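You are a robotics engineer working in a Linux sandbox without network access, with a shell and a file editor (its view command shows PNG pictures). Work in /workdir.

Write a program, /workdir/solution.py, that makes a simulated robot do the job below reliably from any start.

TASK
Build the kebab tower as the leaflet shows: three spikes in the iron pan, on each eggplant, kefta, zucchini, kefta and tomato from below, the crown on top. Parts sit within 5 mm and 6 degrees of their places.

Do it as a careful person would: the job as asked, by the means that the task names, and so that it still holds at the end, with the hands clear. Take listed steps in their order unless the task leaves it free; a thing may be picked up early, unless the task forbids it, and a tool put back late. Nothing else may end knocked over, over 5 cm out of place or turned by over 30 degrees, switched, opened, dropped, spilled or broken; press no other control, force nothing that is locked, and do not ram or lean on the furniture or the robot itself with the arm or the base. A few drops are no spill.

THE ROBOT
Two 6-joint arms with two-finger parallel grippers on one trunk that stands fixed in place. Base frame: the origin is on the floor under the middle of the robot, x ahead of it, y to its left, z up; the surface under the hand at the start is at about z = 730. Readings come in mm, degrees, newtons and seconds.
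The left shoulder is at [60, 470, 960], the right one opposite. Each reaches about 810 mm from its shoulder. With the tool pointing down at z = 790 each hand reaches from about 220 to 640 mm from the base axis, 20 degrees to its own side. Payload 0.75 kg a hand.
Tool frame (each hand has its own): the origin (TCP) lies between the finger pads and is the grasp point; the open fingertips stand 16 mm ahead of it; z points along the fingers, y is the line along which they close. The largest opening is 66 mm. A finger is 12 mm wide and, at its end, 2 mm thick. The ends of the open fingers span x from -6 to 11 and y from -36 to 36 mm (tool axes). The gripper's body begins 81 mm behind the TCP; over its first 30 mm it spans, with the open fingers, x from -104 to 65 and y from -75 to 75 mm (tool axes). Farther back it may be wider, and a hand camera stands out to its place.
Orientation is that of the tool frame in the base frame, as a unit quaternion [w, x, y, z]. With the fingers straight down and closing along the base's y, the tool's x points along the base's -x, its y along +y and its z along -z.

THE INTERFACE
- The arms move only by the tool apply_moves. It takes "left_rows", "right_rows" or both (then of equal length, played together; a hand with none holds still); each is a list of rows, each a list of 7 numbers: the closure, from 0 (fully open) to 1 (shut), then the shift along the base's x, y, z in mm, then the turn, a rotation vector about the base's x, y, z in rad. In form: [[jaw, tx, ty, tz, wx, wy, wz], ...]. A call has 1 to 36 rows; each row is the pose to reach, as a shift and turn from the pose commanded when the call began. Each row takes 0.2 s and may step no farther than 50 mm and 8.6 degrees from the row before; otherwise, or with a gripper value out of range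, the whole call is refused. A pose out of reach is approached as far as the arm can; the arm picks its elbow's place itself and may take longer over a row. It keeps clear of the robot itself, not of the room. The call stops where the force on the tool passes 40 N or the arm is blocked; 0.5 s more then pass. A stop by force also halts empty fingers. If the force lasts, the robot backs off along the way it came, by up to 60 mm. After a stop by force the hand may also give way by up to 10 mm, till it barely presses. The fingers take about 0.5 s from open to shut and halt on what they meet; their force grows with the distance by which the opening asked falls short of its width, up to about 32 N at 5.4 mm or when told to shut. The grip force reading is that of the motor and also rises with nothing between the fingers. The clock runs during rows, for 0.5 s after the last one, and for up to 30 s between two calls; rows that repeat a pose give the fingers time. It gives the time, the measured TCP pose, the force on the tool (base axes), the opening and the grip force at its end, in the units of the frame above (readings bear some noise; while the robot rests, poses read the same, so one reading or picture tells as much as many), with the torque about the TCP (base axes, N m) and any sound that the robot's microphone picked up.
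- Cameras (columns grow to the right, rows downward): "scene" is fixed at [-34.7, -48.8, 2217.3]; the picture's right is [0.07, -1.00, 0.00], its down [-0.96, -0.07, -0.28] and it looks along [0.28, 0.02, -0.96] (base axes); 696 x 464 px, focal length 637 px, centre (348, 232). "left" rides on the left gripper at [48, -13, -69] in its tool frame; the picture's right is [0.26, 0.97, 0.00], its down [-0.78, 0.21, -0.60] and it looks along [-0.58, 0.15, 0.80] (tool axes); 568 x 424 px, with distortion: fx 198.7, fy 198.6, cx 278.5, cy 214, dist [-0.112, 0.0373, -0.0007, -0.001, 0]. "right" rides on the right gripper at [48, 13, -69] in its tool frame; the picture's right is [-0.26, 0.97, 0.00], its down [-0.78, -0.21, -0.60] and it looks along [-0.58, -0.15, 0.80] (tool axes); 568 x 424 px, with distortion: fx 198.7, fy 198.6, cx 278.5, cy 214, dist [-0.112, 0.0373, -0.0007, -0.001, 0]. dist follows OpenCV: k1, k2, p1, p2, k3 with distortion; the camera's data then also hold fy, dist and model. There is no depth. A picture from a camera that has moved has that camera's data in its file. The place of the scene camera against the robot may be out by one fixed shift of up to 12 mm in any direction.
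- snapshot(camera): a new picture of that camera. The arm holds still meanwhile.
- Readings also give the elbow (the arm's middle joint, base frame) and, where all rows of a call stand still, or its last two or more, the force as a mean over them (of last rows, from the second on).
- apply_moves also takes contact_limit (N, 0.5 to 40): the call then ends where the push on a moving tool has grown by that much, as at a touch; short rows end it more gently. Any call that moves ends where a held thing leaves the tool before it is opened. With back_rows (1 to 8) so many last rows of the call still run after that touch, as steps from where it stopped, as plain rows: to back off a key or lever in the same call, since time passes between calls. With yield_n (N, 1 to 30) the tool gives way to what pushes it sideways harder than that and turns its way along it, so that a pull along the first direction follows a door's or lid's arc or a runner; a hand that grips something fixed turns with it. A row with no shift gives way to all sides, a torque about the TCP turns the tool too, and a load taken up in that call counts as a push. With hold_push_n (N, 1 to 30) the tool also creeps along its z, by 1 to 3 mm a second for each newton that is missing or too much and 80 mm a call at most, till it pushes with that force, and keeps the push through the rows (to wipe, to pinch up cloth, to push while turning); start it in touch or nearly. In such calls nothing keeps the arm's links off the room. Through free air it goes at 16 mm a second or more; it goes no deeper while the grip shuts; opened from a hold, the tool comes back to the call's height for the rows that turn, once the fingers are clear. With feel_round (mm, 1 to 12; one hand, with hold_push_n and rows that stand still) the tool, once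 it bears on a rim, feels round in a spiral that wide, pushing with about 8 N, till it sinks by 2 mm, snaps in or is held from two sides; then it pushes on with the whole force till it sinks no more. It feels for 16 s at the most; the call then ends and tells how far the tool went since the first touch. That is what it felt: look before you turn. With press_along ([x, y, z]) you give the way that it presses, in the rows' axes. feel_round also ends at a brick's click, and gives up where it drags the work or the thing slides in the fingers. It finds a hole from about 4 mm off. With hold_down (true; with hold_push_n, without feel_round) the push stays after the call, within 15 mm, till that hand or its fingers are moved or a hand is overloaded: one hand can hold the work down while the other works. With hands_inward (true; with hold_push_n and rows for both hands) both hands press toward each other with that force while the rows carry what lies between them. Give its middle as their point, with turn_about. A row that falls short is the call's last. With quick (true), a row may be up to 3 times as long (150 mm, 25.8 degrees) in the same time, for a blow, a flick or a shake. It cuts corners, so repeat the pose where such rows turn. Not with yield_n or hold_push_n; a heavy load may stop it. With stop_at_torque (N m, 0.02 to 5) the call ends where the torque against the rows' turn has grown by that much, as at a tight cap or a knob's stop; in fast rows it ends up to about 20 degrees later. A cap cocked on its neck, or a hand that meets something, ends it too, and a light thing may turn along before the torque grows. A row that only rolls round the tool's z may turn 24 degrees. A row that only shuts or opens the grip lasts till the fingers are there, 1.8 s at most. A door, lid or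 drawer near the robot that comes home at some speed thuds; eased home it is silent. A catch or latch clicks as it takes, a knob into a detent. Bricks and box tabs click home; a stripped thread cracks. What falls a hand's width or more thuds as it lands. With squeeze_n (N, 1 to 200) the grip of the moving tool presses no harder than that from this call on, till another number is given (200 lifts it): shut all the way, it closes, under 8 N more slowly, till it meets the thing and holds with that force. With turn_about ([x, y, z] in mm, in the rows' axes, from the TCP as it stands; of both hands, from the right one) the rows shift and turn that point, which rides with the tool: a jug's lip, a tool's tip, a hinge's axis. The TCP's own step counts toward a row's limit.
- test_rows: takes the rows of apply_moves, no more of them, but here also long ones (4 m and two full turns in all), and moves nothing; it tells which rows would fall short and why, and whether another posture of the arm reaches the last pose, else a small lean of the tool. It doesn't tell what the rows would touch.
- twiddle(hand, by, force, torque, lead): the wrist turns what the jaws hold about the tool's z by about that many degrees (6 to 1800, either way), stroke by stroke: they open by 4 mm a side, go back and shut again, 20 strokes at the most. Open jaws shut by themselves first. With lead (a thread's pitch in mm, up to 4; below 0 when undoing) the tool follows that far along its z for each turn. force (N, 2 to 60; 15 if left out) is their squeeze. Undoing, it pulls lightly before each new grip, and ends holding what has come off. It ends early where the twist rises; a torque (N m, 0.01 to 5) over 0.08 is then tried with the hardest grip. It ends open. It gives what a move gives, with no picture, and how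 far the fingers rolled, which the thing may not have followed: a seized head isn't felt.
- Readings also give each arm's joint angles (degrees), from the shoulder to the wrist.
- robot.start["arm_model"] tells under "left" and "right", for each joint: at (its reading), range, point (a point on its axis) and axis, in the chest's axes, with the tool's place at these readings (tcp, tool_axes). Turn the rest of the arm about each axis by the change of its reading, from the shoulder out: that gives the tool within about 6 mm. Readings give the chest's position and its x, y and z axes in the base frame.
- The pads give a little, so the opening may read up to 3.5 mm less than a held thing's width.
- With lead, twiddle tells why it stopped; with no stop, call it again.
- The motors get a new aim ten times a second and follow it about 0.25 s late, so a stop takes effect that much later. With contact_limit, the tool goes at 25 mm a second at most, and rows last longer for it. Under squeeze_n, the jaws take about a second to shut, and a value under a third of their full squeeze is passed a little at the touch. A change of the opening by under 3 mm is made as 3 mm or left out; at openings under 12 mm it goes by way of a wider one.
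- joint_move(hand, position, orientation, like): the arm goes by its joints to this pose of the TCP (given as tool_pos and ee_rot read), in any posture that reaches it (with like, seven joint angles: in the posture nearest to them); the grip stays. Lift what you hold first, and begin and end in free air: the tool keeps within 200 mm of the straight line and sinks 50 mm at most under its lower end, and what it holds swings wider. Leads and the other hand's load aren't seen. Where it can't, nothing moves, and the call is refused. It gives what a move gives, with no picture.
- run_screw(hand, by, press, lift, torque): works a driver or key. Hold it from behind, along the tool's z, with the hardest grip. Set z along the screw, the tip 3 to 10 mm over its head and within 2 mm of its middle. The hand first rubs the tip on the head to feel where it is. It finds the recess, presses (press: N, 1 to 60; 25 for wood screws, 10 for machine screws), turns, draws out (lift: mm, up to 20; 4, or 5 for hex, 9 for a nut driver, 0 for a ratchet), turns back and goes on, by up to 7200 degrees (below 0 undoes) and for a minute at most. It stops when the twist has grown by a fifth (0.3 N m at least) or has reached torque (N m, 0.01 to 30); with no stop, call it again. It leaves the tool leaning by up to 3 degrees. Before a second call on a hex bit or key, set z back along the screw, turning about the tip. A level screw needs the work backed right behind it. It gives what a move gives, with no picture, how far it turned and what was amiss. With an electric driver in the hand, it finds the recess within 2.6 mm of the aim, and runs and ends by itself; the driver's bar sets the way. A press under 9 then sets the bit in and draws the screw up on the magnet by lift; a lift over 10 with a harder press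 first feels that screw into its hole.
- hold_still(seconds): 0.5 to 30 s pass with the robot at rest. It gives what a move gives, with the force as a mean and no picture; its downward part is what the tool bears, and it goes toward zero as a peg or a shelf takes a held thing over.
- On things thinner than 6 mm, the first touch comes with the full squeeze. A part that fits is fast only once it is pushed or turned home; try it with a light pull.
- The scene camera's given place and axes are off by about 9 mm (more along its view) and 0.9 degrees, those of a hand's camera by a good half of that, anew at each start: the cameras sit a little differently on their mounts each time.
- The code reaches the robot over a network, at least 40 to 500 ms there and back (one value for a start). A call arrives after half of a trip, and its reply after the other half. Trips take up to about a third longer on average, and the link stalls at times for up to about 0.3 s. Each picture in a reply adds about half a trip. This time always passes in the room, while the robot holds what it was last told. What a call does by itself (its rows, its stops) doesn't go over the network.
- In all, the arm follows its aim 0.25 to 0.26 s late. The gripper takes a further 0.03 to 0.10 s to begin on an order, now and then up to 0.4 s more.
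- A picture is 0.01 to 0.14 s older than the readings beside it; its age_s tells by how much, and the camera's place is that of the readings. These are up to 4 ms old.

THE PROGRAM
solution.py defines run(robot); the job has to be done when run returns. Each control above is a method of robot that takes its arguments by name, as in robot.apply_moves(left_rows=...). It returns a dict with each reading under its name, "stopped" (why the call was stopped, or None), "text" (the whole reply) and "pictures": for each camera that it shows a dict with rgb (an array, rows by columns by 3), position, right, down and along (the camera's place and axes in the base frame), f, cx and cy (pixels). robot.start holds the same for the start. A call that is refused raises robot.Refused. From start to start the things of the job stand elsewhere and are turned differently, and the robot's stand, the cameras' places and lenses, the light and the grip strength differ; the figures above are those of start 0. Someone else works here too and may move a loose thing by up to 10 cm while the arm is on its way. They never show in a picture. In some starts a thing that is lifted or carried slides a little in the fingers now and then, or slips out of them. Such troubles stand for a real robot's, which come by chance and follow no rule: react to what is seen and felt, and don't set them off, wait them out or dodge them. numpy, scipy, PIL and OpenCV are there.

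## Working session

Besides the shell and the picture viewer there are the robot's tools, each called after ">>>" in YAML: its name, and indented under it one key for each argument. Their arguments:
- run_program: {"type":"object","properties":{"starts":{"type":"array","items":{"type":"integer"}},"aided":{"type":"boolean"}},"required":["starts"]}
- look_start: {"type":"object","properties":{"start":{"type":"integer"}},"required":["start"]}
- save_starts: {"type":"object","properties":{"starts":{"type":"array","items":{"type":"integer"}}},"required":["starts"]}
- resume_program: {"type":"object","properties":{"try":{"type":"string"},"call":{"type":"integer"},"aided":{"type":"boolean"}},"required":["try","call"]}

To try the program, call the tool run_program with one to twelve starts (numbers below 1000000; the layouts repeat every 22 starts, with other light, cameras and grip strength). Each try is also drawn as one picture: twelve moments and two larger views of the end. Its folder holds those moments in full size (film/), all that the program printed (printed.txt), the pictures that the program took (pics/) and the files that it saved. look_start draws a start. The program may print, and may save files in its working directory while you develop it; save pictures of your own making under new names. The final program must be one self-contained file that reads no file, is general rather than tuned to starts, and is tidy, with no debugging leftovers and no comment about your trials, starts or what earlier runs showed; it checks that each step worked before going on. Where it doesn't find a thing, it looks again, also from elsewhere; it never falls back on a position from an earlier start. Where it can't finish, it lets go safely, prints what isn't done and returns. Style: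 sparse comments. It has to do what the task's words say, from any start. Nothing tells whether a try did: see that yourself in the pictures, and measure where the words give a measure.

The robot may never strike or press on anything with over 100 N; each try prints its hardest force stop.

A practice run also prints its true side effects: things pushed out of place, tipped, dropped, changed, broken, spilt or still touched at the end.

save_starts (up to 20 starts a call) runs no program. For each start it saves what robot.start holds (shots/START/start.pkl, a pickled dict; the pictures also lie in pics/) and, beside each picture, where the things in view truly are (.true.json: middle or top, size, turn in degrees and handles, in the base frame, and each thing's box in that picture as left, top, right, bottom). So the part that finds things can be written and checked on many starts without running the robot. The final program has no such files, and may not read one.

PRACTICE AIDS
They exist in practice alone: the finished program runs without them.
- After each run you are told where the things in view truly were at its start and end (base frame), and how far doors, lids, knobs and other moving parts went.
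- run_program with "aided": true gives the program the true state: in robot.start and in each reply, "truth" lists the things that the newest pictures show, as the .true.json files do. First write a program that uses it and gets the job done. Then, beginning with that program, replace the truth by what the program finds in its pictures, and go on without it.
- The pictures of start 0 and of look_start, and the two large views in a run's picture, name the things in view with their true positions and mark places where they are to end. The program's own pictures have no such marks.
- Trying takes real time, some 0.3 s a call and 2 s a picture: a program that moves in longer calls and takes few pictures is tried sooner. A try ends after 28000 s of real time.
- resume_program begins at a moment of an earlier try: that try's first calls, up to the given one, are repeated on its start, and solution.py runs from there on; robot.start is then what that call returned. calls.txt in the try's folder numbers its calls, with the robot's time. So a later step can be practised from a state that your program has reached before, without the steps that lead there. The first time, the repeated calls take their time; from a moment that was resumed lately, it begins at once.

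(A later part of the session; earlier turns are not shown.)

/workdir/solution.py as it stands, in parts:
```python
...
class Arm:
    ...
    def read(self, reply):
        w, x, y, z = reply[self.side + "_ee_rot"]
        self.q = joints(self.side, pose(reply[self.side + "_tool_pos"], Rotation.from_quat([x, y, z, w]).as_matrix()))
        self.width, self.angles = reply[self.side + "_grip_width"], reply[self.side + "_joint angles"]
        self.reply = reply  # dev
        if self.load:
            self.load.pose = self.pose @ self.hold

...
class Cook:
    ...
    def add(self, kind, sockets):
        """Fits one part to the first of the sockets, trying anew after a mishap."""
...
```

```bash
cd /workdir && cat src/g_plan.py
```

```text
# ---------------------------------------------------------------- planning

FINGER_BALLS = np.array([(2.5, 1, 14.5, 2), (8.5, 1, 14.5, 2), (1, 3.5, 5, 4), (8, 4, 5, 4), (-2, 7, -8, 6), (9, 7, -8, 6),
                         (-6, 11, -22, 8), (10, 11, -22, 8), (-12, 16, -42, 12), (13, 16, -42, 12), (-10, 17, -64, 13), (10, 17, -64, 13)])
PALM_BALLS = np.vstack([grid([-11, 9], span(60, 20), [-87], [17]), grid([-88, -62], [-10, 10], [-112], [22]),
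                        [(36, 0, -84, 15), (-35, 0, -122, 30), (0, 0, -130, 42), (0, 0, -170, 40), (0, 0, -200, 42)]])
AZIMUTHS, TILTS = np.arange(0, 360, 6), np.arange(-10, 71, 5)
CROSSWISE = np.r_[-110:-69:10, 70:111:10]
TURNS = facing(AZIMUTHS[:, None], TILTS)
HOVER = {"spike": 105.0}
STAND = (186.0, 833.0)  # front and top of the space that the robot keeps free round its own stand
NEVER = 1e4


def raised(T, heights):
    return pose(np.multiply.outer(heights, UP)).reshape(np.shape(heights) + (1,) * (T.ndim - 2) + (4, 4)) @ T


def balls(arm, Q, opening, load=None):
    """Centres and radii of balls that cover the hand, its load and the forearm."""
    fingers = FINGER_BALLS + [0, opening / 2, 0, 0]
    local = np.vstack([fingers, fingers * [1, -1, 1, 1], PALM_BALLS, [*arm.mount[:3, 3] - 6 * arm.mount[:3, 2], 14]])
    if load:
        points = np.vstack([solid.points[::7] for solid in load.solids if solid.facing is None])
        local = np.vstack([local, np.c_[points @ arm.hold[:3, :3].T + arm.hold[:3, 3], np.full(len(points), 3)]])
    T, (_, wrist, elbow) = arm.place(Q), links(arm.side, Q + arm.offsets)
    forearm = wrist[..., None, :] + np.linspace(0.2, 1, 5)[:, None] * (elbow - wrist)[..., None, :]
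    X = np.concatenate([local[:, :3] @ np.swapaxes(T[..., :3, :3], -1, -2) + T[..., None, :3, 3], forearm], -2)
    return X, np.r_[local[:, 3], np.full(5, 40)]


def opening_for(body):
    return GRIP_WIDTH[body.kind] + (8 if body.hemmed else 14)


def strain(Q):
    room = np.degrees(np.minimum(Q - LOWEST, HIGHEST - Q))
    cost = (np.exp(-np.abs(room) / 8) * [3, 4, 4, 3, 6, 3]).sum(-1) + 1.2 * (Q[..., 3] ** 2 + Q[..., 5] ** 2)
    return np.where(room.min(-1) < 0, NEVER, cost + 40 * np.exp(-np.abs(room[..., 2]) / 14) + 12 * np.exp(-np.abs(room).min(-1) / 2))


def crowding(clearance):
    return np.where(clearance < 2, NEVER, 40 * np.exp(-np.maximum(clearance, 0) / 5))


class Scene:
    """What stands on the table, and where the hands can go."""

    def __init__(self):
        self.ground, self.wall = np.full(MAP.shape[:2], TABLE), np.full(MAP.shape[:2], 1e3)
        self.loose, self.pan, self.stacks, self.tried = [], None, [[], [], [], []], []
        self.columns, self.rack = [Body("column", shoulder) for shoulder in SHOULDERS.values()], []

    @property
    def tower(self):
        return sum(self.stacks, [])

    @property
    def bodies(self):
        return [*self.loose, *self.tower, *filter(None, [self.pan])]

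    @property
    def obstacles(self):
        sockets = [Body("socket", self.pan.at(corner)) for corner in CORNERS] if self.pan else []
        return self.bodies + self.columns + self.rack + sockets

    def clearance(self, arm, Q, opening, skip=(), load=None, beside=None):
        X, r = balls(arm, Q, opening, load)
        room = np.minimum(X[..., 2] - on_map(self.ground, X) + 12 * (r < 7), on_map(self.wall, X))
        room = np.minimum(room, np.maximum(490 - X[..., 1], X[..., 2] - TABLE - np.clip(X[..., 1] - 490, 40, 160)))
        room = np.minimum(room, np.hypot(np.maximum(X[..., 0] - STAND[0], 0), np.maximum(X[..., 2] - STAND[1], 0)))
        for body in self.obstacles:
            if body not in skip and body is not load:
                near = (np.abs(X[..., 0] - body.p[0]) < 190) & (np.abs(X[..., 1] - body.p[1]) < 190)
                room[near] = np.minimum(room[near], body.distance(X[near]))
        if beside:
            for centre, radius in zip(*beside):
                room = np.minimum(room, np.sqrt(((X - centre) ** 2).sum(-1)) - radius - 8)
        return (room - r).min(-1)

    def rate(self, arm, T, opening, skip=(), beside=None, margin=0):
        """The cost of each pose of the hand."""
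        Q = arm.solve(T)
        cost = strain(Q)
        able = cost < NEVER
        cost[able] += crowding(self.clearance(arm, Q[able], opening, skip, beside=beside) - margin)
        return cost

    def grasps(self, body, turns=TURNS, grounded=True):
        """Poses of the hand on a body, and how far each lies above the best grip so as to clear the ground."""
        R, far = body.R @ turns, min(gap(body.p, shoulder) for shoulder in SHOULDERS.values())
        p = body.at(UP * GRIP_HEIGHT.get(body.kind, 0)) - R @ (PAD + UP * np.clip((far - 705) / 4, 4 * body.hemmed, 6))
        reach = GRIP_WIDTH[body.kind] / 2
        tips = p[..., None, :] + grid([-1, 11], [-reach - 9, -reach, reach, reach + 9], [16]) @ np.swapaxes(R, -1, -2)
        rise = np.maximum(on_map(self.ground, tips) + 2.5 - tips[..., 2], 0).max(-1) * grounded
        return pose(p + rise[..., None] * UP, R), rise

    def rate_pick(self, arm, body, skip=(), turns=TURNS):
        (T, rise), lifts = self.grasps(body, turns), HOVER.get(body.kind, 50) * np.array([0, 0.5, 1])
        cost = self.rate(arm, raised(T, lifts), opening_for(body), [body, *skip], margin=-3 * body.hemmed) + 20 * body.hemmed
        tried = sum(30 * np.exp(-((T[..., :3, :3] - R) ** 2).sum((-1, -2)) / 0.3) for p, R in self.tried if gap(p, body.p) < 25)
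        return cost.max(0) + np.where(rise > (8 if body.kind == "spike" else 12), NEVER, 0.08 * rise ** 2) + tried

    def mark_hemmed(self, arms, body):
        """A body that no ordinary grip can take is taken shallowly, with narrower jaws and less room to spare."""
        body.hemmed = False
        body.hemmed = all(self.rate_pick(arm, body).min() >= NEVER for arm in arms)

    def rate_fit(self, arm, T, seat):
        """The cost of lowering a part to its seat with these poses of the hand, and the height at which to let go."""
        heights = np.linspace(seat.above, min(seat.slack, 5), 2 + int(seat.above / 13))
        cost = self.rate(arm, raised(T, heights), GRIP_WIDTH[seat.kind] + 10)
        fall = np.where(heights <= seat.slack, 0.15 * heights + 0.5 * np.maximum(heights - 66, 0), NEVER)
        cost = np.maximum.accumulate(cost) + fall.reshape((-1,) + (1,) * (T.ndim - 2))
        return cost.min(0), heights[cost.argmin(0)]

    def rate_jobs(self, arms, bodies, seats, skip=(), tilts=TILTS):
        """The cost of taking each body to each seat, by arm, body, seat and the hand's azimuth and tilt on the body."""
        def rate_seat(arm, seat):
            copies = symmetry(seat.kind)
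            cost = self.rate_fit(arm, self.grasps(seat, turns, seat.ground)[0], seat)[0]
            return np.tile(cost.reshape(copies, -1, len(tilts)).min(0), (copies, 1))

        turns = facing(AZIMUTHS[:, None], tilts)
        picks = np.array([[self.rate_pick(arm, body, skip, turns) for body in bodies] for arm in arms])
        fits = np.array([[rate_seat(arm, seat) for seat in seats] for arm in arms])
        return picks[:, :, None] + fits[:, None] + 0.012 * (tilts - 35) ** 2 * (tilts is TILTS)

    def spots(self, kind, centre, count):
        """Free and level places to lay a part on, near a centre where possible."""
        thin, found = kind == "spike", []
        radius, bottom = (14, -7) if thin else BULK[kind][0][:2]
        X = grid(np.arange(340, 660, 20), np.arange(-500, 421, 20), [TABLE + 15])
        for axis in [unit(spin(a) @ [1, 0, -0.07]) for a in range(0, 360, 45)] if thin else [UP]:
            covered = X[:, None] + np.outer(span(SPIKE / 2 * thin, 17), axis)
            levels = on_map(self.ground, covered[:, :, None] + grid(*[span(radius + 8, radius + 8)] * 2, [0])).reshape(len(X), -1)
            rooms = [body.distance(covered) for body in self.obstacles] + [on_map(self.wall, covered), norm(covered - self.pan.p, axis=-1) - 96]
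            room = np.min(rooms, (0, 2)) - radius
            merit = np.where((np.ptp(levels, axis=1) == 0) & (room > 14), np.minimum(room, 45) - norm((X - centre)[:, :2], axis=1) / 8, -NEVER)
            for _ in range(2 if thin else count):
                best = merit.argmax()
                if merit[best] > -NEVER:
                    p = np.r_[X[best, :2], levels[best, 0] - bottom] - SPIKE / 2 * thin * axis
                    found.append(Seat(kind, p, leaning(axis), 40, ground=True))
                    merit[norm(X - X[best], axis=1) < 50] = -NEVER
        return found

    def route(self, arm, goal, beside):
        """Joint positions to pass on the way to a pose."""
        def leg(a, b):
            if (a.tobytes(), b.tobytes()) not in known:
                length = norm(arm.place(a)[:3, 3] - arm.place(b)[:3, 3]) + 60 * norm(a - b)
                room = self.clearance(arm, np.linspace(a, b, 2 + int(length / 12)), arm.width, load=arm.load, beside=beside)
                known[a.tobytes(), b.tobytes()] = length / 10 + (8 * np.exp(-np.maximum(room, 0) / 7) + NEVER * (room < least)).sum()
            return known[a.tobytes(), b.tobytes()]

        def around(q, shifts):
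            return [q] + [near for near in arm.solve(pose(shifts) @ arm.place(q)) if strain(near) < NEVER and leg(q, near) < NEVER]

        end, known = arm.solve(goal), {}
        least = min(7, self.clearance(arm, np.array([arm.q, end]), arm.width, load=arm.load, beside=beside).min() - 2)
        upward, aside = grid([0], [0], [35, 80, 130, 190, 250]), grid([-90, -40, 0], [-80, 0, 80], [15, 70, 150])
        for shifts, middle in ((upward, []), (aside, []), (aside, [arm.solve(raised(rest_pose(arm), 60))])):
            routes = [[arm.q, a, *middle, b, end] for a in around(arm.q, shifts) for b in around(end, shifts)]
            costs = [sum(map(leg, route, route[1:])) for route in routes]
            if min(costs) < NEVER:
                return routes[np.argmin(costs)]

    def lookout(self, arm, point, worker, path, skip):
        """A pose from which the arm's camera sees a point from the side of the working hand."""
        beside = [np.concatenate(part) for part in zip(*(balls(worker, q, WIDEST) for q in path))]
        R, distance = TURNS[:, ::2, None], np.array([180, 220, 270, 340])
        ray = R @ (arm.mount[:3, :3] @ unit(np.array([0, -0.18, 1])))
        eye = point - distance[:, None] * ray
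        T = pose(eye - R @ arm.mount[:3, 3], R)
        cost = self.rate(arm, T, WIDEST, beside=beside, margin=12) + 0.04 * distance
        own = point - (worker.place(path[0]) @ worker.mount)[:3, 3]
        cost = cost + 30 * (unit(ray[..., :2]) @ unit(own[:2])) ** 2 + 25 * (ray[..., 2] + 0.5) ** 2
        sight = point - np.arange(30, 170, 10)[:, None] * ray[..., None, :]
        for body in self.bodies:
            if body not in skip and body is not worker.load:
                cost = cost + 6 * np.exp(-np.maximum(body.distance(sight).min(-1), 0) / 12)
        if cost.min() >= NEVER:
            raise Trouble("the other hand has no place to watch from")
        return T[np.unravel_index(cost.argmin(), cost.shape)]


class Seat(Body):
    """Where a part is to end: it is lined up so far above, and may be let go at most slack above."""

    def __init__(self, kind, p, R, above, slack=0.0, ground=False):
        super().__init__(kind, p, R)
        self.above, self.slack, self.ground = above, slack, ground


def symmetry(kind):
    return 3 if kind == "crown" else len(AZIMUTHS)


def outlook(arm, x, y, z, turn, tilt):
    side = np.sign(SHOULDERS[arm.side][1])
    p = np.array([x, side * y, z], float)
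    return pose(p, facing(bearing(p - SHOULDERS[arm.side]) + side * turn, tilt))


def rest_pose(arm):
    return outlook(arm, 330, 380, 980, 0, 0)
```

```bash
cd /workdir && sed -n 1,290p src/h_job.py
```

```text
# ---------------------------------------------------------------- the job

OUTLOOKS = np.array([(340, 450, 950, 10, -14), (420, 370, 950, 30, 5), (340, 270, 950, -25, -14), (310, 80, 950, 5, -8),
                     (400, 80, 960, 30, 35), (430, 170, 960, -30, 35), (520, 420, 960, -30, 25)])
SQUEEZE, LIFT = {"spike": 25, "crown": 25}, {"spike": 90}
CROWN_DEPTH, GAP, ENTRY = 12.0, 7.0, 9.0
AWKWARD, RELAY_COST, ATTEMPTS = 42, 80, 10


def cheapest(cost):
    return np.unravel_index(cost.argmin(), cost.shape)


class Cook:
    def __init__(self, robot):
        self.arms, self.scene = [Arm(robot, side) for side in SHOULDERS], Scene()
        self.first_views, self.side_pose, self.dice = [], None, np.random.default_rng(0)

    def other(self, arm):
        return self.arms[arm is self.arms[0]]

    # ---- moving

    def travel(self, arm, goal):
        other = self.other(arm)
        beside = balls(other, other.q, other.width, other.load)
        clash = self.scene.clearance(arm, arm.solve(raised(goal, np.array([0, -40]))), WIDEST, self.scene.bodies, beside=beside)[0] < 10
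        if not other.load and (clash or not self.scene.route(arm, goal, beside)):
            self.drive(other, rest_pose(other))
        self.drive(arm, goal)

    def drive(self, arm, goal):
        other = self.other(arm)
        route = self.scene.route(arm, goal, balls(other, other.q, other.width, other.load))
        if not route:
            raise Stuck(f"there is no free way for the {arm.side} arm")
        legs = [arm.sweep(a, b) for a, b in zip(route, route[1:]) if norm(a - b) > 1e-4]
        if not arm.synced:
            arm.sync()
        if legs:
            arm.play(np.vstack(legs))

    def rest(self):
        for arm in self.arms:
            self.travel(arm, rest_pose(arm))

    # ---- knowing what lies where

    def tour(self, spread=0):
        """Views of the whole table from the empty hands."""
        views = []
        self.rest()
        for arm in self.arms:
            if not arm.load:
                arm.set_jaws(WIDEST)
                for place in OUTLOOKS + spread * self.dice.uniform(-1, 1, OUTLOOKS.shape) * [30, 40, 0, 25, 6]:
                    if strain(arm.solve(outlook(arm, *place))) < NEVER:
                        self.travel(arm, outlook(arm, *place))
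                        views.append(arm.look())
                self.travel(arm, rest_pose(arm))
        return views

    def survey(self, spread):
        scene, views = self.scene, self.tour(spread)
        for arm in self.arms:
            fit_mount(arm, [view for view in views if view.arm is arm])
        calibrate(self.arms, views)
        self.locate_pan(views)
        scene.ground, scene.wall = find_fixtures(views, scene.pan)
        self.notice(views)
        self.first_views = views
        trace("scene", ground=scene.ground, wall=scene.wall, arms=[(a.offsets, a.tool, a.mount) for a in self.arms])  # dev
        show("survey", views, scene.bodies)  # dev

    def locate_pan(self, views):
        """Finds the pan, and with it what has been built on it."""
        scene = self.scene
        if scene.tower and agreement(nearest(views, scene.pan.at(60 * UP)), scene.pan, scene.tower) > 0.5:
            return
        pan = find_pan(views, 0.5 if scene.tower else 0.6)
        if pan is None:
            raise Stuck("the pan is not to be seen")
        seeing = nearest(views, pan.at(60 * UP), 6)
        if scene.tower:
            def moved(yaw):
                return pose(np.r_[pan.p[:2], scene.pan.p[2]], spin(yaw) @ scene.pan.R) @ inv(scene.pan.pose)

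            def merit(yaw):
                tower = [body.copy(moved(yaw)) for body in scene.tower]
                return sum(agreement(seeing[:3], body, tower) for body in tower) - abs(yaw) / 400

            shift = moved(max(range(-60, 61, 2), key=merit))
            for body in [*scene.tower, scene.pan]:
                body.pose = shift @ body.pose
        else:
            scene.pan = turn_pan(seeing, pan)
            refine(seeing, [(scene.pan, doubt(2, 1, 0, 2))])
        note("found pan", scene.pan.p, bearing(scene.pan.R[:, 0]))  # dev

    def missing(self):
        known = [body.kind for body in self.scene.bodies + [arm.load for arm in self.arms if arm.load]]
        return [kind for kind, count in NEEDED.items() if known.count(kind) < count]

    def screened(self, view):
        """The view without what the tower hides."""
        view = copy(view)
        view.screens = view.screens + [Body(part.kind, part.p, part.R, margin=4) for part in self.scene.tower]
        return view

    def notice(self, views, near=None):
        """Adds the loose things in these views that are not known yet."""
        def unknown(body):
            return all(gap(body.p, other.p) > 30 for other in scene.loose)

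        scene, views = self.scene, [self.screened(view) for view in views]
        count = len(scene.loose)  # dev
        for thorough in (False, True)[len(views) == 1:]:
            sightings = [(norm(food.p - view.C), view, food) for view in views for food in find_food(view, near, scene.loose, thorough)]
            for distance, view, food in sorted(sightings, key=lambda sighting: sighting[0]):
                if distance < 480 and unknown(food):
                    seeing = nearest(views, food.p, 3) or [view]
                    food = fit_food(seeing, food, 4, scene.loose)
                    least = 0.62 if food.kind in self.missing() else 0.8
                    if food.score > least and unknown(food) and looks_right(seeing, food, scene.loose):
                        scene.loose.append(food)
            if not set(FOOD) & set(self.missing()):
                break
        if "spike" in self.missing():
            spikes = [spike for spike in find_spikes(views) if unknown(spike) and gap(spike.p, scene.pan.p) > 100]
            scene.loose += spikes
            scene.rack += [Body("rack", [*spike.p[:2], TABLE]) for spike in spikes]
        if "crown" in self.missing():
            scene.loose += filter(None, [find_crown(views)])
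        for body in scene.loose[count:]:  # dev
            note("found", body.kind, body.p, "lean", body.lean, "score", body.score)  # dev

    def look_for_fallen_spike(self):
        views = []
        for arm in self.arms:
            arm.set_jaws(WIDEST)
            for earlier in self.first_views:
                if earlier.arm is arm:
                    self.travel(arm, arm.place(earlier.q))
                    views.append(self.screened(arm.look()))
            self.travel(arm, rest_pose(arm))
        spike = find_fallen_spike(self.first_views, views, self.scene.bodies)
        show("fallen", views, [spike] if spike else [])  # dev
        self.scene.loose += filter(None, [spike])

    def confirm(self, view, body, reach):
        """Measures a loose thing anew. False if it is not where it was."""
        others, fresh = [other for other in self.scene.bodies + self.scene.rack if other is not body], body.copy()
        if len(outline(view, body, others)[0]) < 20:
            return False
        if body.kind in FOOD:
            fresh = fit_food([view], body, reach, others)
        elif body.lean > 45:
            fresh = fit_lying_spike([view], body, others)
        else:
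            seek([view], fresh, slides(reach, reach / 8), others)
            refine([view], [(fresh, doubt(3, 1, 0.6, 3 * (body.kind == "crown")))], others)
        score = support(view, fresh, others)
        note("  confirm", body.kind, fresh.p - body.p, "lean", fresh.lean, "score", score)  # dev
        show("confirm", [view], [fresh])  # dev
        sure = body.kind not in FOOD or score > (0.68 if norm(fresh.p - body.p) < 1.5 else 0.8)
        if score < 0.58 or not sure and not looks_right([view], fresh, others):
            return False
        body.pose = fresh.pose
        return True

    def find_again(self, arm, part, reach):
        view = arm.look()
        if self.confirm(view, part, reach):
            return view
        self.scene.loose.remove(part)
        if part.kind in FOOD:
            self.notice([view])
        raise Trouble(f"the {part.kind} is not where it was")

    # ---- taking and laying down

    def fetch(self, kind, sockets):
        """Takes a part of this kind in a hand that can bring it to the first of the sockets."""
        scene, seats = self.scene, [self.seat(kind, k) for k in sockets]
        parts = [body for body in scene.loose if body.kind == kind]
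        parts = [part for part in parts if kind == "spike" and part.lean > 45] or parts
        if not parts:
            raise Stuck(f"no {kind} is to be seen")
        for part in parts:
            if kind in FOOD and part.lean > 60:
                sides = [Body(kind, part.p, leaning(way * part.axis)) for way in (1, -1)]
                part.R = min(sides, key=lambda side: scene.rate_jobs(self.arms, [side], seats[:1], [part]).min()).R
            scene.mark_hemmed(self.arms, part)
        for bearable in (AWKWARD, NEVER, NEVER):
            cost = scene.rate_jobs(self.arms, parts, seats)
            least = cost.min((0, 3, 4))
            chosen, served = linear_sum_assignment(np.minimum(least, RELAY_COST + 0.01 * np.minimum(least, 1000)))
            best = chosen[served == 0][0] if 0 in served else 0
            if least[best, 0] >= NEVER:
                best = least[:, 0].argmin()
            note("FETCH", kind, sockets[0], parts[best].p, "costs", least.T.ravel())  # dev
            if least[best, 0] >= NEVER:
                self.pass_on(parts, seats[0])
            elif least[best, 0] < bearable or not self.pass_on([parts[best]], seats[0], limit=0.75 * least[best, 0]):
                arm, *turn = cheapest(cost[:, best, 0])
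                self.pick(self.arms[arm], parts[best], TURNS[tuple(turn)])
                return self.arms[arm]
        raise Stuck(f"no hand can bring the {kind} to its place")

    def pass_on(self, parts, seat=None, future=None, limit=NEVER):
        """Lays a part where a hand can take it that reaches the seat, or that has room beside the future tower."""
        scene, kind = self.scene, parts[0].kind
        spots, tilts = scene.spots(kind, np.array([380, 0, 0]), 10), CROSSWISE if kind == "spike" else TILTS
        if not spots:
            return False
        if seat:
            onward = scene.rate_jobs(self.arms, spots, [seat]).min((0, 2, 3, 4))[:, None, None]
        else:
            onward = np.array([min(future.rate_pick(arm, spot).min() for arm in self.arms) for spot in spots])[:, None, None]
        cost = scene.rate_jobs(self.arms, parts, spots, tilts=tilts)
        cost = np.where(np.maximum(cost, onward) < limit, cost + onward, NEVER)
        if cost.min() >= NEVER:
            return False
        arm, part, spot, azimuth, tilt = cheapest(cost)
        note("RELAY", arm, parts[part].p, spots[spot].p, cost.min())  # dev
        self.pick(self.arms[arm], parts[part], facing(AZIMUTHS[azimuth], tilts[tilt]))
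        self.lay_down(self.arms[arm], spots[spot])
        return True

    def grasp(self, arm, part, turn):
        """The hand's pose for this grip, if that still suits the part as it has now been measured."""
        goal = self.scene.grasps(part, turn)[0]
        blocked = self.scene.rate(arm, goal[None], opening_for(part), [part], margin=-4 - 2 * part.hemmed)[0] >= NEVER
        if blocked or norm(turn_of((inv(goal) @ arm.pose)[:3, :3])) > 0.6:
            raise Trouble(f"this grip does not suit the {part.kind} as it lies")
        return goal

    def pick(self, arm, part, turn):
        scene, opening, hover = self.scene, opening_for(part), HOVER.get(part.kind, 50)
        note("  pick", arm.side, "heading", bearing((part.R @ turn)[:, 2]), "tilt", np.degrees(np.arccos(-turn[2, 2])), "rise", scene.grasps(part, turn)[1])  # dev
        scene.tried.append((part.p, part.R @ turn))
        arm.set_jaws(WIDEST)
        self.travel(arm, raised(scene.grasps(part, turn)[0], hover))
        view = self.find_again(arm, part, 10)
        for other in scene.loose:
            if other is not part and gap(other.p, part.p) < 100:
                self.confirm(view, other, 6)
        self.notice([view], part.p)
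        goal = self.grasp(arm, part, turn)
        arm.set_jaws(opening)
        arm.glide(raised(goal, 0.7 * hover), raised(goal, 10))
        self.find_again(arm, part, 4)
        best = self.grasp(arm, part, turn)
        for within, higher in ((2.5, 0), (3.5, 1.5), (4.5, 4.5)):
            goal = raised(best, higher)
            arm.poise(goal)
            if norm(goal[:3, 3] - arm.pose[:3, 3]) < within:
                break
        else:
            raise Trouble(f"the hand does not get down to the {part.kind}")
        arm.grip(0, SQUEEZE.get(part.kind, 5))
        note("  gripped", arm.width, "of", GRIP_WIDTH[part.kind], "hemmed" * part.hemmed, "miss", (inv(goal) @ arm.pose)[:3, 3], arm.reply[arm.side + "_grip_force"])  # dev
        if not arm.grips(part.kind):
            arm.grip(opening)
            arm.glide(raised(arm.pose, hover))
            raise Trouble(f"the {part.kind} was not gripped")
        scene.loose.remove(part)
        arm.take(part)
        level = part.p[2] + LIFT.get(part.kind, 45)
        for _ in range(3):
            if level - part.p[2] > 12:
                arm.glide(raised(arm.pose, level - part.p[2]), pace=8)
                self.follow_load(arm, arm.look())

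    def follow_load(self, arm, view):
        load = arm.load
        if not arm.grips(load.kind):
            raise Trouble(f"the {load.kind} has left the hand")
        score, fresh = find_in_hand(view, load, arm.pose)
        note("  in hand", 0, (inv(arm.pose) @ fresh.pose)[:3, 3], (fresh.p - load.p) @ arm.pose[:3, :3], "lean", fresh.lean, "score", score, "width", arm.width)  # dev
        show("in hand", [view], [fresh])  # dev
        if score < 0.4:
            raise Stuck(f"the {load.kind} is not to be made out in the hand")
        load.pose, arm.hold = fresh.pose, inv(arm.pose) @ fresh.pose

    def approach(self, arm, seat):
        """Brings the load over a seat. Returns the height at which it can be let go."""
        turns = about(2, np.radians(np.arange(0, 360, 360 / symmetry(seat.kind))))
        T = pose(seat.p, seat.R @ turns) @ inv(arm.hold)
        cost, height = self.scene.rate_fit(arm, T, seat)
```

```bash
cd /workdir && sed -n 290,540p src/h_job.py
```

```text
        cost, height = self.scene.rate_fit(arm, T, seat)
        best = cost.argmin()
        note("  approach", "cost", cost[best], "height", height[best], "heading", bearing(T[best][:3, 2]), np.degrees(arm.solve(T[best])))  # dev
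        if cost[best] >= NEVER:
            raise Stuck(f"the {seat.kind} can't reach its place as it is held")
        self.travel(arm, raised(T[best], seat.above + 8 + SLIDE.get(seat.kind, 0)))
        return height[best]

    def aim(self, arm, seat, height):
        """The hand's pose that puts its load on the seat's axis, so high above it."""
        load = arm.load
        R = rot(np.cross(load.axis, seat.axis)) @ load.R
        if load.kind == "crown":
            R = spin(wrap(bearing(seat.R[:, 0]) - bearing(R[:, 0]), 120)) @ R
        return pose(seat.p + height * (UP if seat.ground else seat.axis), R) @ inv(arm.hold)

    def lay_down(self, arm, spot):
        part = arm.load
        self.approach(arm, spot)
        with suppress(Stuck):
            self.follow_load(arm, arm.look())
        arm.glide(self.aim(arm, spot, 16))
        arm.poise(self.aim(arm, spot, 1))
        arm.grip(GRIP_WIDTH[part.kind] + 12)
        arm.load, part.hemmed = None, False
        part.R = spin(bearing(part.R[:, 0])) if part.kind == "crown" else spot.R
        self.scene.loose.append(part)
        arm.glide(raised(arm.pose, 50))
        self.find_again(arm, part, 8)

    # ---- fitting a part to the tower

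    def seat(self, kind, k):
        stacks = self.scene.stacks
        if kind == "spike":
            return Seat(kind, self.scene.pan.at(CORNERS[k] + SOCKET_FLOOR * UP), np.eye(3), SOCKET - SOCKET_FLOOR + GAP)
        if kind == "crown":
            tips = np.array([stack[0].at(SPIKE * UP) for stack in stacks[:3]])
            yaw = np.angle(((tips - tips.mean(0)) @ [1, 1j, 0]) @ (CORNERS @ [1, -1j, 0]), deg=True)
            return Seat(kind, tips.mean(0) - CROWN_DEPTH * UP, spin(yaw), CROWN_DEPTH + GAP)
        spike, half = stacks[k][0], FOOD[kind][1]
        level = COLLAR + sum(2 * FOOD[food.kind][1] for food in stacks[k][1:]) + half
        return Seat(kind, spike.at(level * UP), spike.R, SPIKE - level + half + GAP, SPIKE - level - half - 6)

    def measure(self, arm, k):
        """Sees the load and what it goes on from two sides. Returns its seat and how far its lower end is from there."""
        scene, load, own, side = self.scene, arm.load, arm.look(), self.other(arm).look()
        side.screens += own.screens
        self.follow_load(arm, own)
        if load.kind == "spike":
            bases = [(scene.pan, doubt(3, 1, 0.3, 1.5))]
        else:
            bases = [(stack[0], doubt(2, 1, 1, 0)) for stack in (scene.stacks[:3] if load.kind == "crown" else [scene.stacks[k]])]
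        others, twin = scene.bodies + [load], load.copy()
        seek([side], twin, np.c_[grid(span(7, 1), span(7, 1), [0]) @ side.R.T, np.zeros((225, 3))], scene.bodies, 0.005)
        side.C = side.C + load.p - twin.p
        before = [base.pose for base, _ in bases]
        for base, _ in bases:
            if sum(len(outline(view, base, others)[0]) for view in (own, side)) > 12:
                seek([own, side], base, slides(6, 0.5), others, 0.008)
        freedom = doubt(0.3, 0.3, 1.5, 0) if load.kind == "spike" else doubt(1, 1, 2, 2 * (load.kind == "crown"))
        refine([own, side], [(load, freedom), *bases], others, [(side, doubt(2, 2, 0.3, 0.3))], (3, 2, 2, 2))
        arm.hold, self.side_pose = inv(arm.pose) @ load.pose, side.pose
        scores = np.array([[support(view, body, others) for view in (own, side)] for body in [load] + [base for base, _ in bases]])
        note("  measure", "side shift", load.p - twin.p, "base moved", *[b.p - c[:3, 3] for (b, _), c in zip(bases, before)], "lean", load.lean, bases[0][0].lean, "scores", scores.ravel())  # dev
        show("measure", [own, side], [load] + [b for b, _ in bases])  # dev
        for (base, _), was in zip(bases, before):
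            for food in next((stack[1:] for stack in scene.stacks if base in stack), []):
                food.pose = base.pose @ inv(was) @ food.pose
        if 0 < scores[1:].max() < 0.45 or scores[0, 1] < 0.4:
            raise Stuck(f"the place for the {load.kind} is not to be made out")
        seat, bottom = self.seat(load.kind, k), BULK[load.kind][0][1]
        miss = (load.at(bottom * UP) - seat.at(bottom * UP)) @ seat.R
        note("  miss", miss, "above", seat.above, "force", arm.reply[arm.side + "_force"])  # dev
        return seat, miss

    def watch(self, arm, k, lowest):
        """Sets the other hand where its camera sees the fit from the side."""
        scene, helper, seat = self.scene, self.other(arm), self.seat(arm.load.kind, k)
        path = arm.solve(raised(self.aim(arm, seat, 0), np.linspace(seat.above + 10, lowest, 3)))
        point = seat.at((seat.above + (15 if seat.kind == "spike" else -10)) * UP)
        helper.set_jaws(WIDEST)
        self.travel(helper, scene.lookout(helper, point, arm, path, scene.stacks[k] + [scene.pan]))

    def enter(self, arm, k):
        """Lines the load up and lowers it till it has caught. Returns its seat."""
        seat, miss = self.measure(arm, k)
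        for _ in range(6):
            if norm(miss[:2]) < 2.5 and -5 < miss[2] - seat.above < 12 and norm(arm.load.axis - seat.axis) < 0.06:
                arm.poise(self.aim(arm, seat, seat.above - 2), self.aim(arm, seat, seat.above - GAP - ENTRY))
                seat, miss = self.measure(arm, k)
                if norm(miss[:2]) < 4 and miss[2] < seat.above - GAP - 4.5 and norm(arm.load.axis - seat.axis) < 0.12:
                    return seat
                note("  NOT ENTERED")  # dev
                arm.glide(raised(arm.pose, GAP + ENTRY + 5))
            arm.poise(self.aim(arm, seat, seat.above))
            seat, miss = self.measure(arm, k)
        raise Stuck(f"the {arm.load.kind} does not go in")

    def fit(self, arm, k):
        load = arm.load
        lowest = self.approach(arm, self.seat(load.kind, k))
        self.watch(arm, k, lowest)
        clear = arm.pose[2, 3] + {"spike": 45, "crown": 25}.get(load.kind, 5)
        try:
            goal, start = self.aim(arm, self.enter(arm, k), lowest), arm.pose
            arm.glide(goal, pace=9)
            note("  lowered", start[2, 3] - goal[2, 3], "short", arm.pose[2, 3] - goal[2, 3])  # dev
            if arm.pose[2, 3] - goal[2, 3] > max(5, (start[2, 3] - goal[2, 3]) / 2):
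                raise Trouble(f"the {load.kind} does not go down")
            arm.grip(GRIP_WIDTH[load.kind] + 10)
            arm.load = None
        finally:
            self.check_grip(arm)
            arm.glide(raised(arm.pose, max(clear - arm.pose[2, 3], 0)))
        own, side = arm.look(), self.other(arm).look()
        side.pose, side.screens = self.side_pose, side.screens + own.screens
        if not self.seated([own, side], load.kind, k):
            raise Stuck(f"the {load.kind} is not seen in its place")

    def seated(self, views, kind, k):
        """Whether a part is seen in its seat. If so, it now counts to the tower."""
        scene, seat = self.scene, self.seat(kind, k)
        part = Body(kind, seat.p, seat.R)
        seek(views, part, grid(span(3, 1), span(3, 1), span(5, 1), [0], [0], [0]), scene.bodies, 0.01)
        score = settle(views, part, doubt(2, 3, 2, 2), scene.bodies, (3, 2, 2))
        there = score > 0.62 and gap(part.p, seat.p) < 6.5 and -9 < part.p[2] - seat.p[2] < 5 and part.lean < 7
        if kind in FOOD:
            part.pose, there = seat.pose, looks_right(views, part, scene.bodies, 0.24 if there and score > 0.8 else 0.44)
        note("  PLACED", kind, there, part.p - seat.p, part.lean, score)  # dev
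        show("placed", views, [part] + scene.stacks[k])  # dev
        if there:
            part.p[2] = seat.p[2]
            scene.stacks[k].append(part)
        return there

    # ---- the whole

    def check_grip(self, arm):
        """Forgets a load that has slipped out."""
        if arm.load:
            arm.grip(0, SQUEEZE.get(arm.load.kind, 5))
            if not arm.grips(arm.load.kind):
                note("LOST", arm.load.kind, arm.load.p)  # dev
                arm.grip(GRIP_WIDTH[arm.load.kind] + 10)
                arm.load = None
                arm.glide(raised(arm.pose, 40))

    def set_aside(self, arm):
        """Lays the load on a free spot near by, or else where it came from."""
        kind, centre = arm.load.kind, (SHOULDERS[arm.side] + [800, 0, 0]) * [0.45, 0.35, 1]
        for spot in self.scene.spots(kind, centre, 8) + [Seat(kind, arm.origin[:3, 3], arm.origin[:3, :3], 40, ground=True)]:
            with suppress(Stuck):
                return self.lay_down(arm, spot)

    def recover(self, kind, k, stuck):
        """Takes stock after a mishap. True if the part turns out to be in its seat."""
        for arm in self.arms:
            self.check_grip(arm)
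            if arm.load and (stuck > (kind == "spike") or arm.load.kind != kind):
                self.set_aside(arm)
        if stuck or self.missing():
            views, empty = self.tour(1), not any(arm.load for arm in self.arms)
            self.locate_pan(views)
            self.scene.loose = []
            fitted = empty and self.seated(nearest(views, self.seat(kind, k).p, 3), kind, k)
            self.notice(views)
            show("survey", views, self.scene.bodies)  # dev
            if empty and "spike" in self.missing():
                self.look_for_fallen_spike()
            return fitted

    def clear_site(self):
        """Moves the parts that no hand could take once the tower stands in the way."""
        scene, future = self.scene, copy(self.scene)
        future.loose, future.stacks = [], [[Body("skewer", scene.pan.at(corner))] for corner in CORNERS]
        for part in [part for part in scene.loose if part.kind in FOOD]:
            if min(future.rate_pick(arm, part).min() for arm in self.arms) > 25:
                scene.mark_hemmed(self.arms, part)
                self.pass_on([part], future=future)

    def add(self, kind, sockets):
        """Fits one part to the first of the sockets, trying anew after a mishap."""
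        last, stuck = None, 0
        for attempt in range(ATTEMPTS):
            try:
                if last and self.recover(kind, sockets[0], stuck):
                    return
                holder = next((arm for arm in self.arms if arm.load), None)
                if holder and holder.load.kind != kind:
                    raise Stuck(f"there is no place to lay the {holder.load.kind} down")
                if not holder and (last or not self.scene.tower) and attempt < ATTEMPTS / 2:
                    self.clear_site()
                return self.fit(holder or self.fetch(kind, sockets), sockets[0])
            except Trouble as trouble:
                print(f"Trying again, since {trouble}.")
                note("TROUBLE", trouble)  # dev
                last, stuck = trouble, stuck + 1 if isinstance(trouble, Stuck) else 0
                self.stucks = getattr(self, "stucks", 0) + isinstance(last, Stuck)  # dev
                if self.stucks > 9: break  # dev
        raise last

    def prepare(self):
        """Gets to know the table, with further looks where something is not found."""
        for spread in (0, 1, 1):
            with suppress(Trouble):
                self.notice(self.tour(spread)) if self.first_views else self.survey(spread)
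                if not self.missing():
                    break
        if not self.first_views:
            raise Trouble("the table with the pan could not be made out")

    def build(self):
        self.prepare()
        order = list(np.argsort(-norm(self.scene.pan.at(CORNERS) - SHOULDERS["right"], axis=1)))
        for kind in ["spike", *LAYERS]:
            for done in range(3):
                self.add(kind, order[done:])
        self.add("crown", [3])

    def withdraw(self):
        """Lays down what the hands hold and takes them away from the work."""
        for _ in range(3):
            with suppress(Trouble):
                for arm in self.arms:
                    self.check_grip(arm)
                    if arm.load:
                        self.set_aside(arm)
                return self.rest()


def run(robot):
    from dev.hooks import Counted; robot = Counted(robot)  # dev
    cook = Cook(robot)
    try:
        cook.build()
        print("The tower is built.")
    except Trouble as trouble:
        left = Counter(NEEDED) - Counter(part.kind for part in cook.scene.tower)
        print(f"Not done: {trouble}. Still to be fitted:", ", ".join(f"{count} {kind}" for kind, count in left.items()))
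    finally:
        cook.withdraw()
        finish()  # dev
```

```bash
cd /workdir && cp -r src /tmp/src_026b && python3 dev/build.py --final && wc solution.py && cat > dev/lint.py <<'EOF'
import ast, sys, re, builtins
src = open('/workdir/solution.py').read()
tree = ast.parse(src)
loads = [n.id for n in ast.walk(tree) if isinstance(n, ast.Name) and isinstance(n.ctx, ast.Load)]
attrs = [n.attr for n in ast.walk(tree) if isinstance(n, ast.Attribute) and isinstance(n.ctx, ast.Load)]
top = set()
for n in tree.body:
    if isinstance(n, (ast.FunctionDef, ast.ClassDef)): top.add(n.name)
    elif isinstance(n, ast.Assign):
        top |= {m.id for t in n.targets for m in ast.walk(t) if isinstance(m, ast.Name)}
    elif isinstance(n, (ast.Import, ast.ImportFrom)):
        top |= {(a.asname or a.name).split('.')[0] for a in n.names}
print('unused top:', [t for t in top if t not in loads])
for c in tree.body:
    if isinstance(c, ast.ClassDef):
        print(c.name, 'unused methods:', [f.name for f in c.body if isinstance(f, ast.FunctionDef) and f.name not in attrs and not f.name.startswith('__')])
stores = {n.attr for n in ast.walk(tree) if isinstance(n, ast.Attribute) and isinstance(n.ctx, ast.Store)}
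print('attrs never read:', stores - set(attrs))
def check(f):
    st = {n.id for n in ast.walk(f) if isinstance(n, ast.Name) and isinstance(n.ctx, ast.Store)}
    args = {a.arg for n in ast.walk(f) if isinstance(n, ast.arguments) for a in n.args + n.kwonlyargs + [x for x in (n.vararg, n.kwarg) if x]}
    inner = {n.name for n in ast.walk(f) if isinstance(n, ast.FunctionDef)} | {n.name for n in ast.walk(f) if isinstance(n, ast.ExceptHandler)}
    ld = {n.id for n in ast.walk(f) if isinstance(n, ast.Name) and isinstance(n.ctx, ast.Load)}
    un = (st | args) - ld - {'_', 'self'}
    undefined = ld - st - args - inner - top - set(dir(builtins))
    if un or undefined: print(f.name, 'unused', un, 'undefined', undefined)
for n in tree.body:
    if isinstance(n, ast.FunctionDef): check(n)
    if isinstance(n, ast.ClassDef):
        for f in n.body:
            if isinstance(f, ast.FunctionDef): check(f)
print('long lines:', [(i + 1, len(l)) for i, l in enumerate(src.splitlines()) if len(l) > 140])
print('comments:', [l.strip() for l in src.splitlines() if '#' in l])
EOF
python3 dev/lint.py; cat dev/build.py; sed -n 55,72p solution.py
```

```text
1651 lines
 1651 10292 82632 solution.py
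unused top: ['run']
Solid unused methods: []
Body unused methods: []
View unused methods: []
Plan unused methods: []
Trouble unused methods: []
Stuck unused methods: []
Arm unused methods: []
Scene unused methods: []
Seat unused methods: []
Cook unused methods: []
attrs never read: set()
long lines: [(106, 141), (683, 145), (792, 147), (1077, 144), (1079, 143)]
comments: ['# ---------------------------------------------------------------- shapes', '# Outer radius, bottom, top and bore of the cylinders that a hand has to keep clear of.', '# ---------------------------------------------------------------- pictures and model fitting', '# ---------------------------------------------------------------- finding things on the table', '# ---------------------------------------------------------------- arms', '# ---------------------------------------------------------------- calibration', '# ---------------------------------------------------------------- planning', 'STAND = (186.0, 833.0)  # front and top of the space that the robot keeps free round its own stand', '# ---------------------------------------------------------------- the job', '# ---- moving', '# ---- knowing what lies where', '# ---- taking and laying down', '# ---- fitting a part to the tower', '# ---- the whole']
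import glob,sys,re
final='--final' in sys.argv; extra=[a for a in sys.argv[1:] if a.endswith('.py')]
parts=[open(f).read().rstrip('\n') for f in sorted(glob.glob('/workdir/src/*.py'))+extra]
s='\n\n\n'.join(parts)+'\n'
if final: s=''.join(l for l in s.splitlines(True) if not l.rstrip().endswith('# dev'))
else: s=s.replace('from dev.hooks import','import sys; sys.path.insert(0,"/workdir"); from dev.hooks import')
open('/workdir/solution.py','w').write(s); compile(s,'solution.py','exec'); print(len(s.splitlines()),'lines')


def grid(*axes):
    return np.stack(np.meshgrid(*axes, indexing="ij"), -1).reshape(-1, len(axes)).astype(float)


def span(half, step):
    return np.arange(-int(half / step), int(half / step) + 1) * step


# ---------------------------------------------------------------- shapes

class Solid:
    """A convex piece. A flat one (facing given) shows from that side only and hides nothing."""

    def __init__(self, points, facing=None, hides=True, weight=1.0):
        self.points, self.facing, self.weight = np.asarray(points, float), facing, weight
        self.middle, self.planes = self.points.mean(0), None
```

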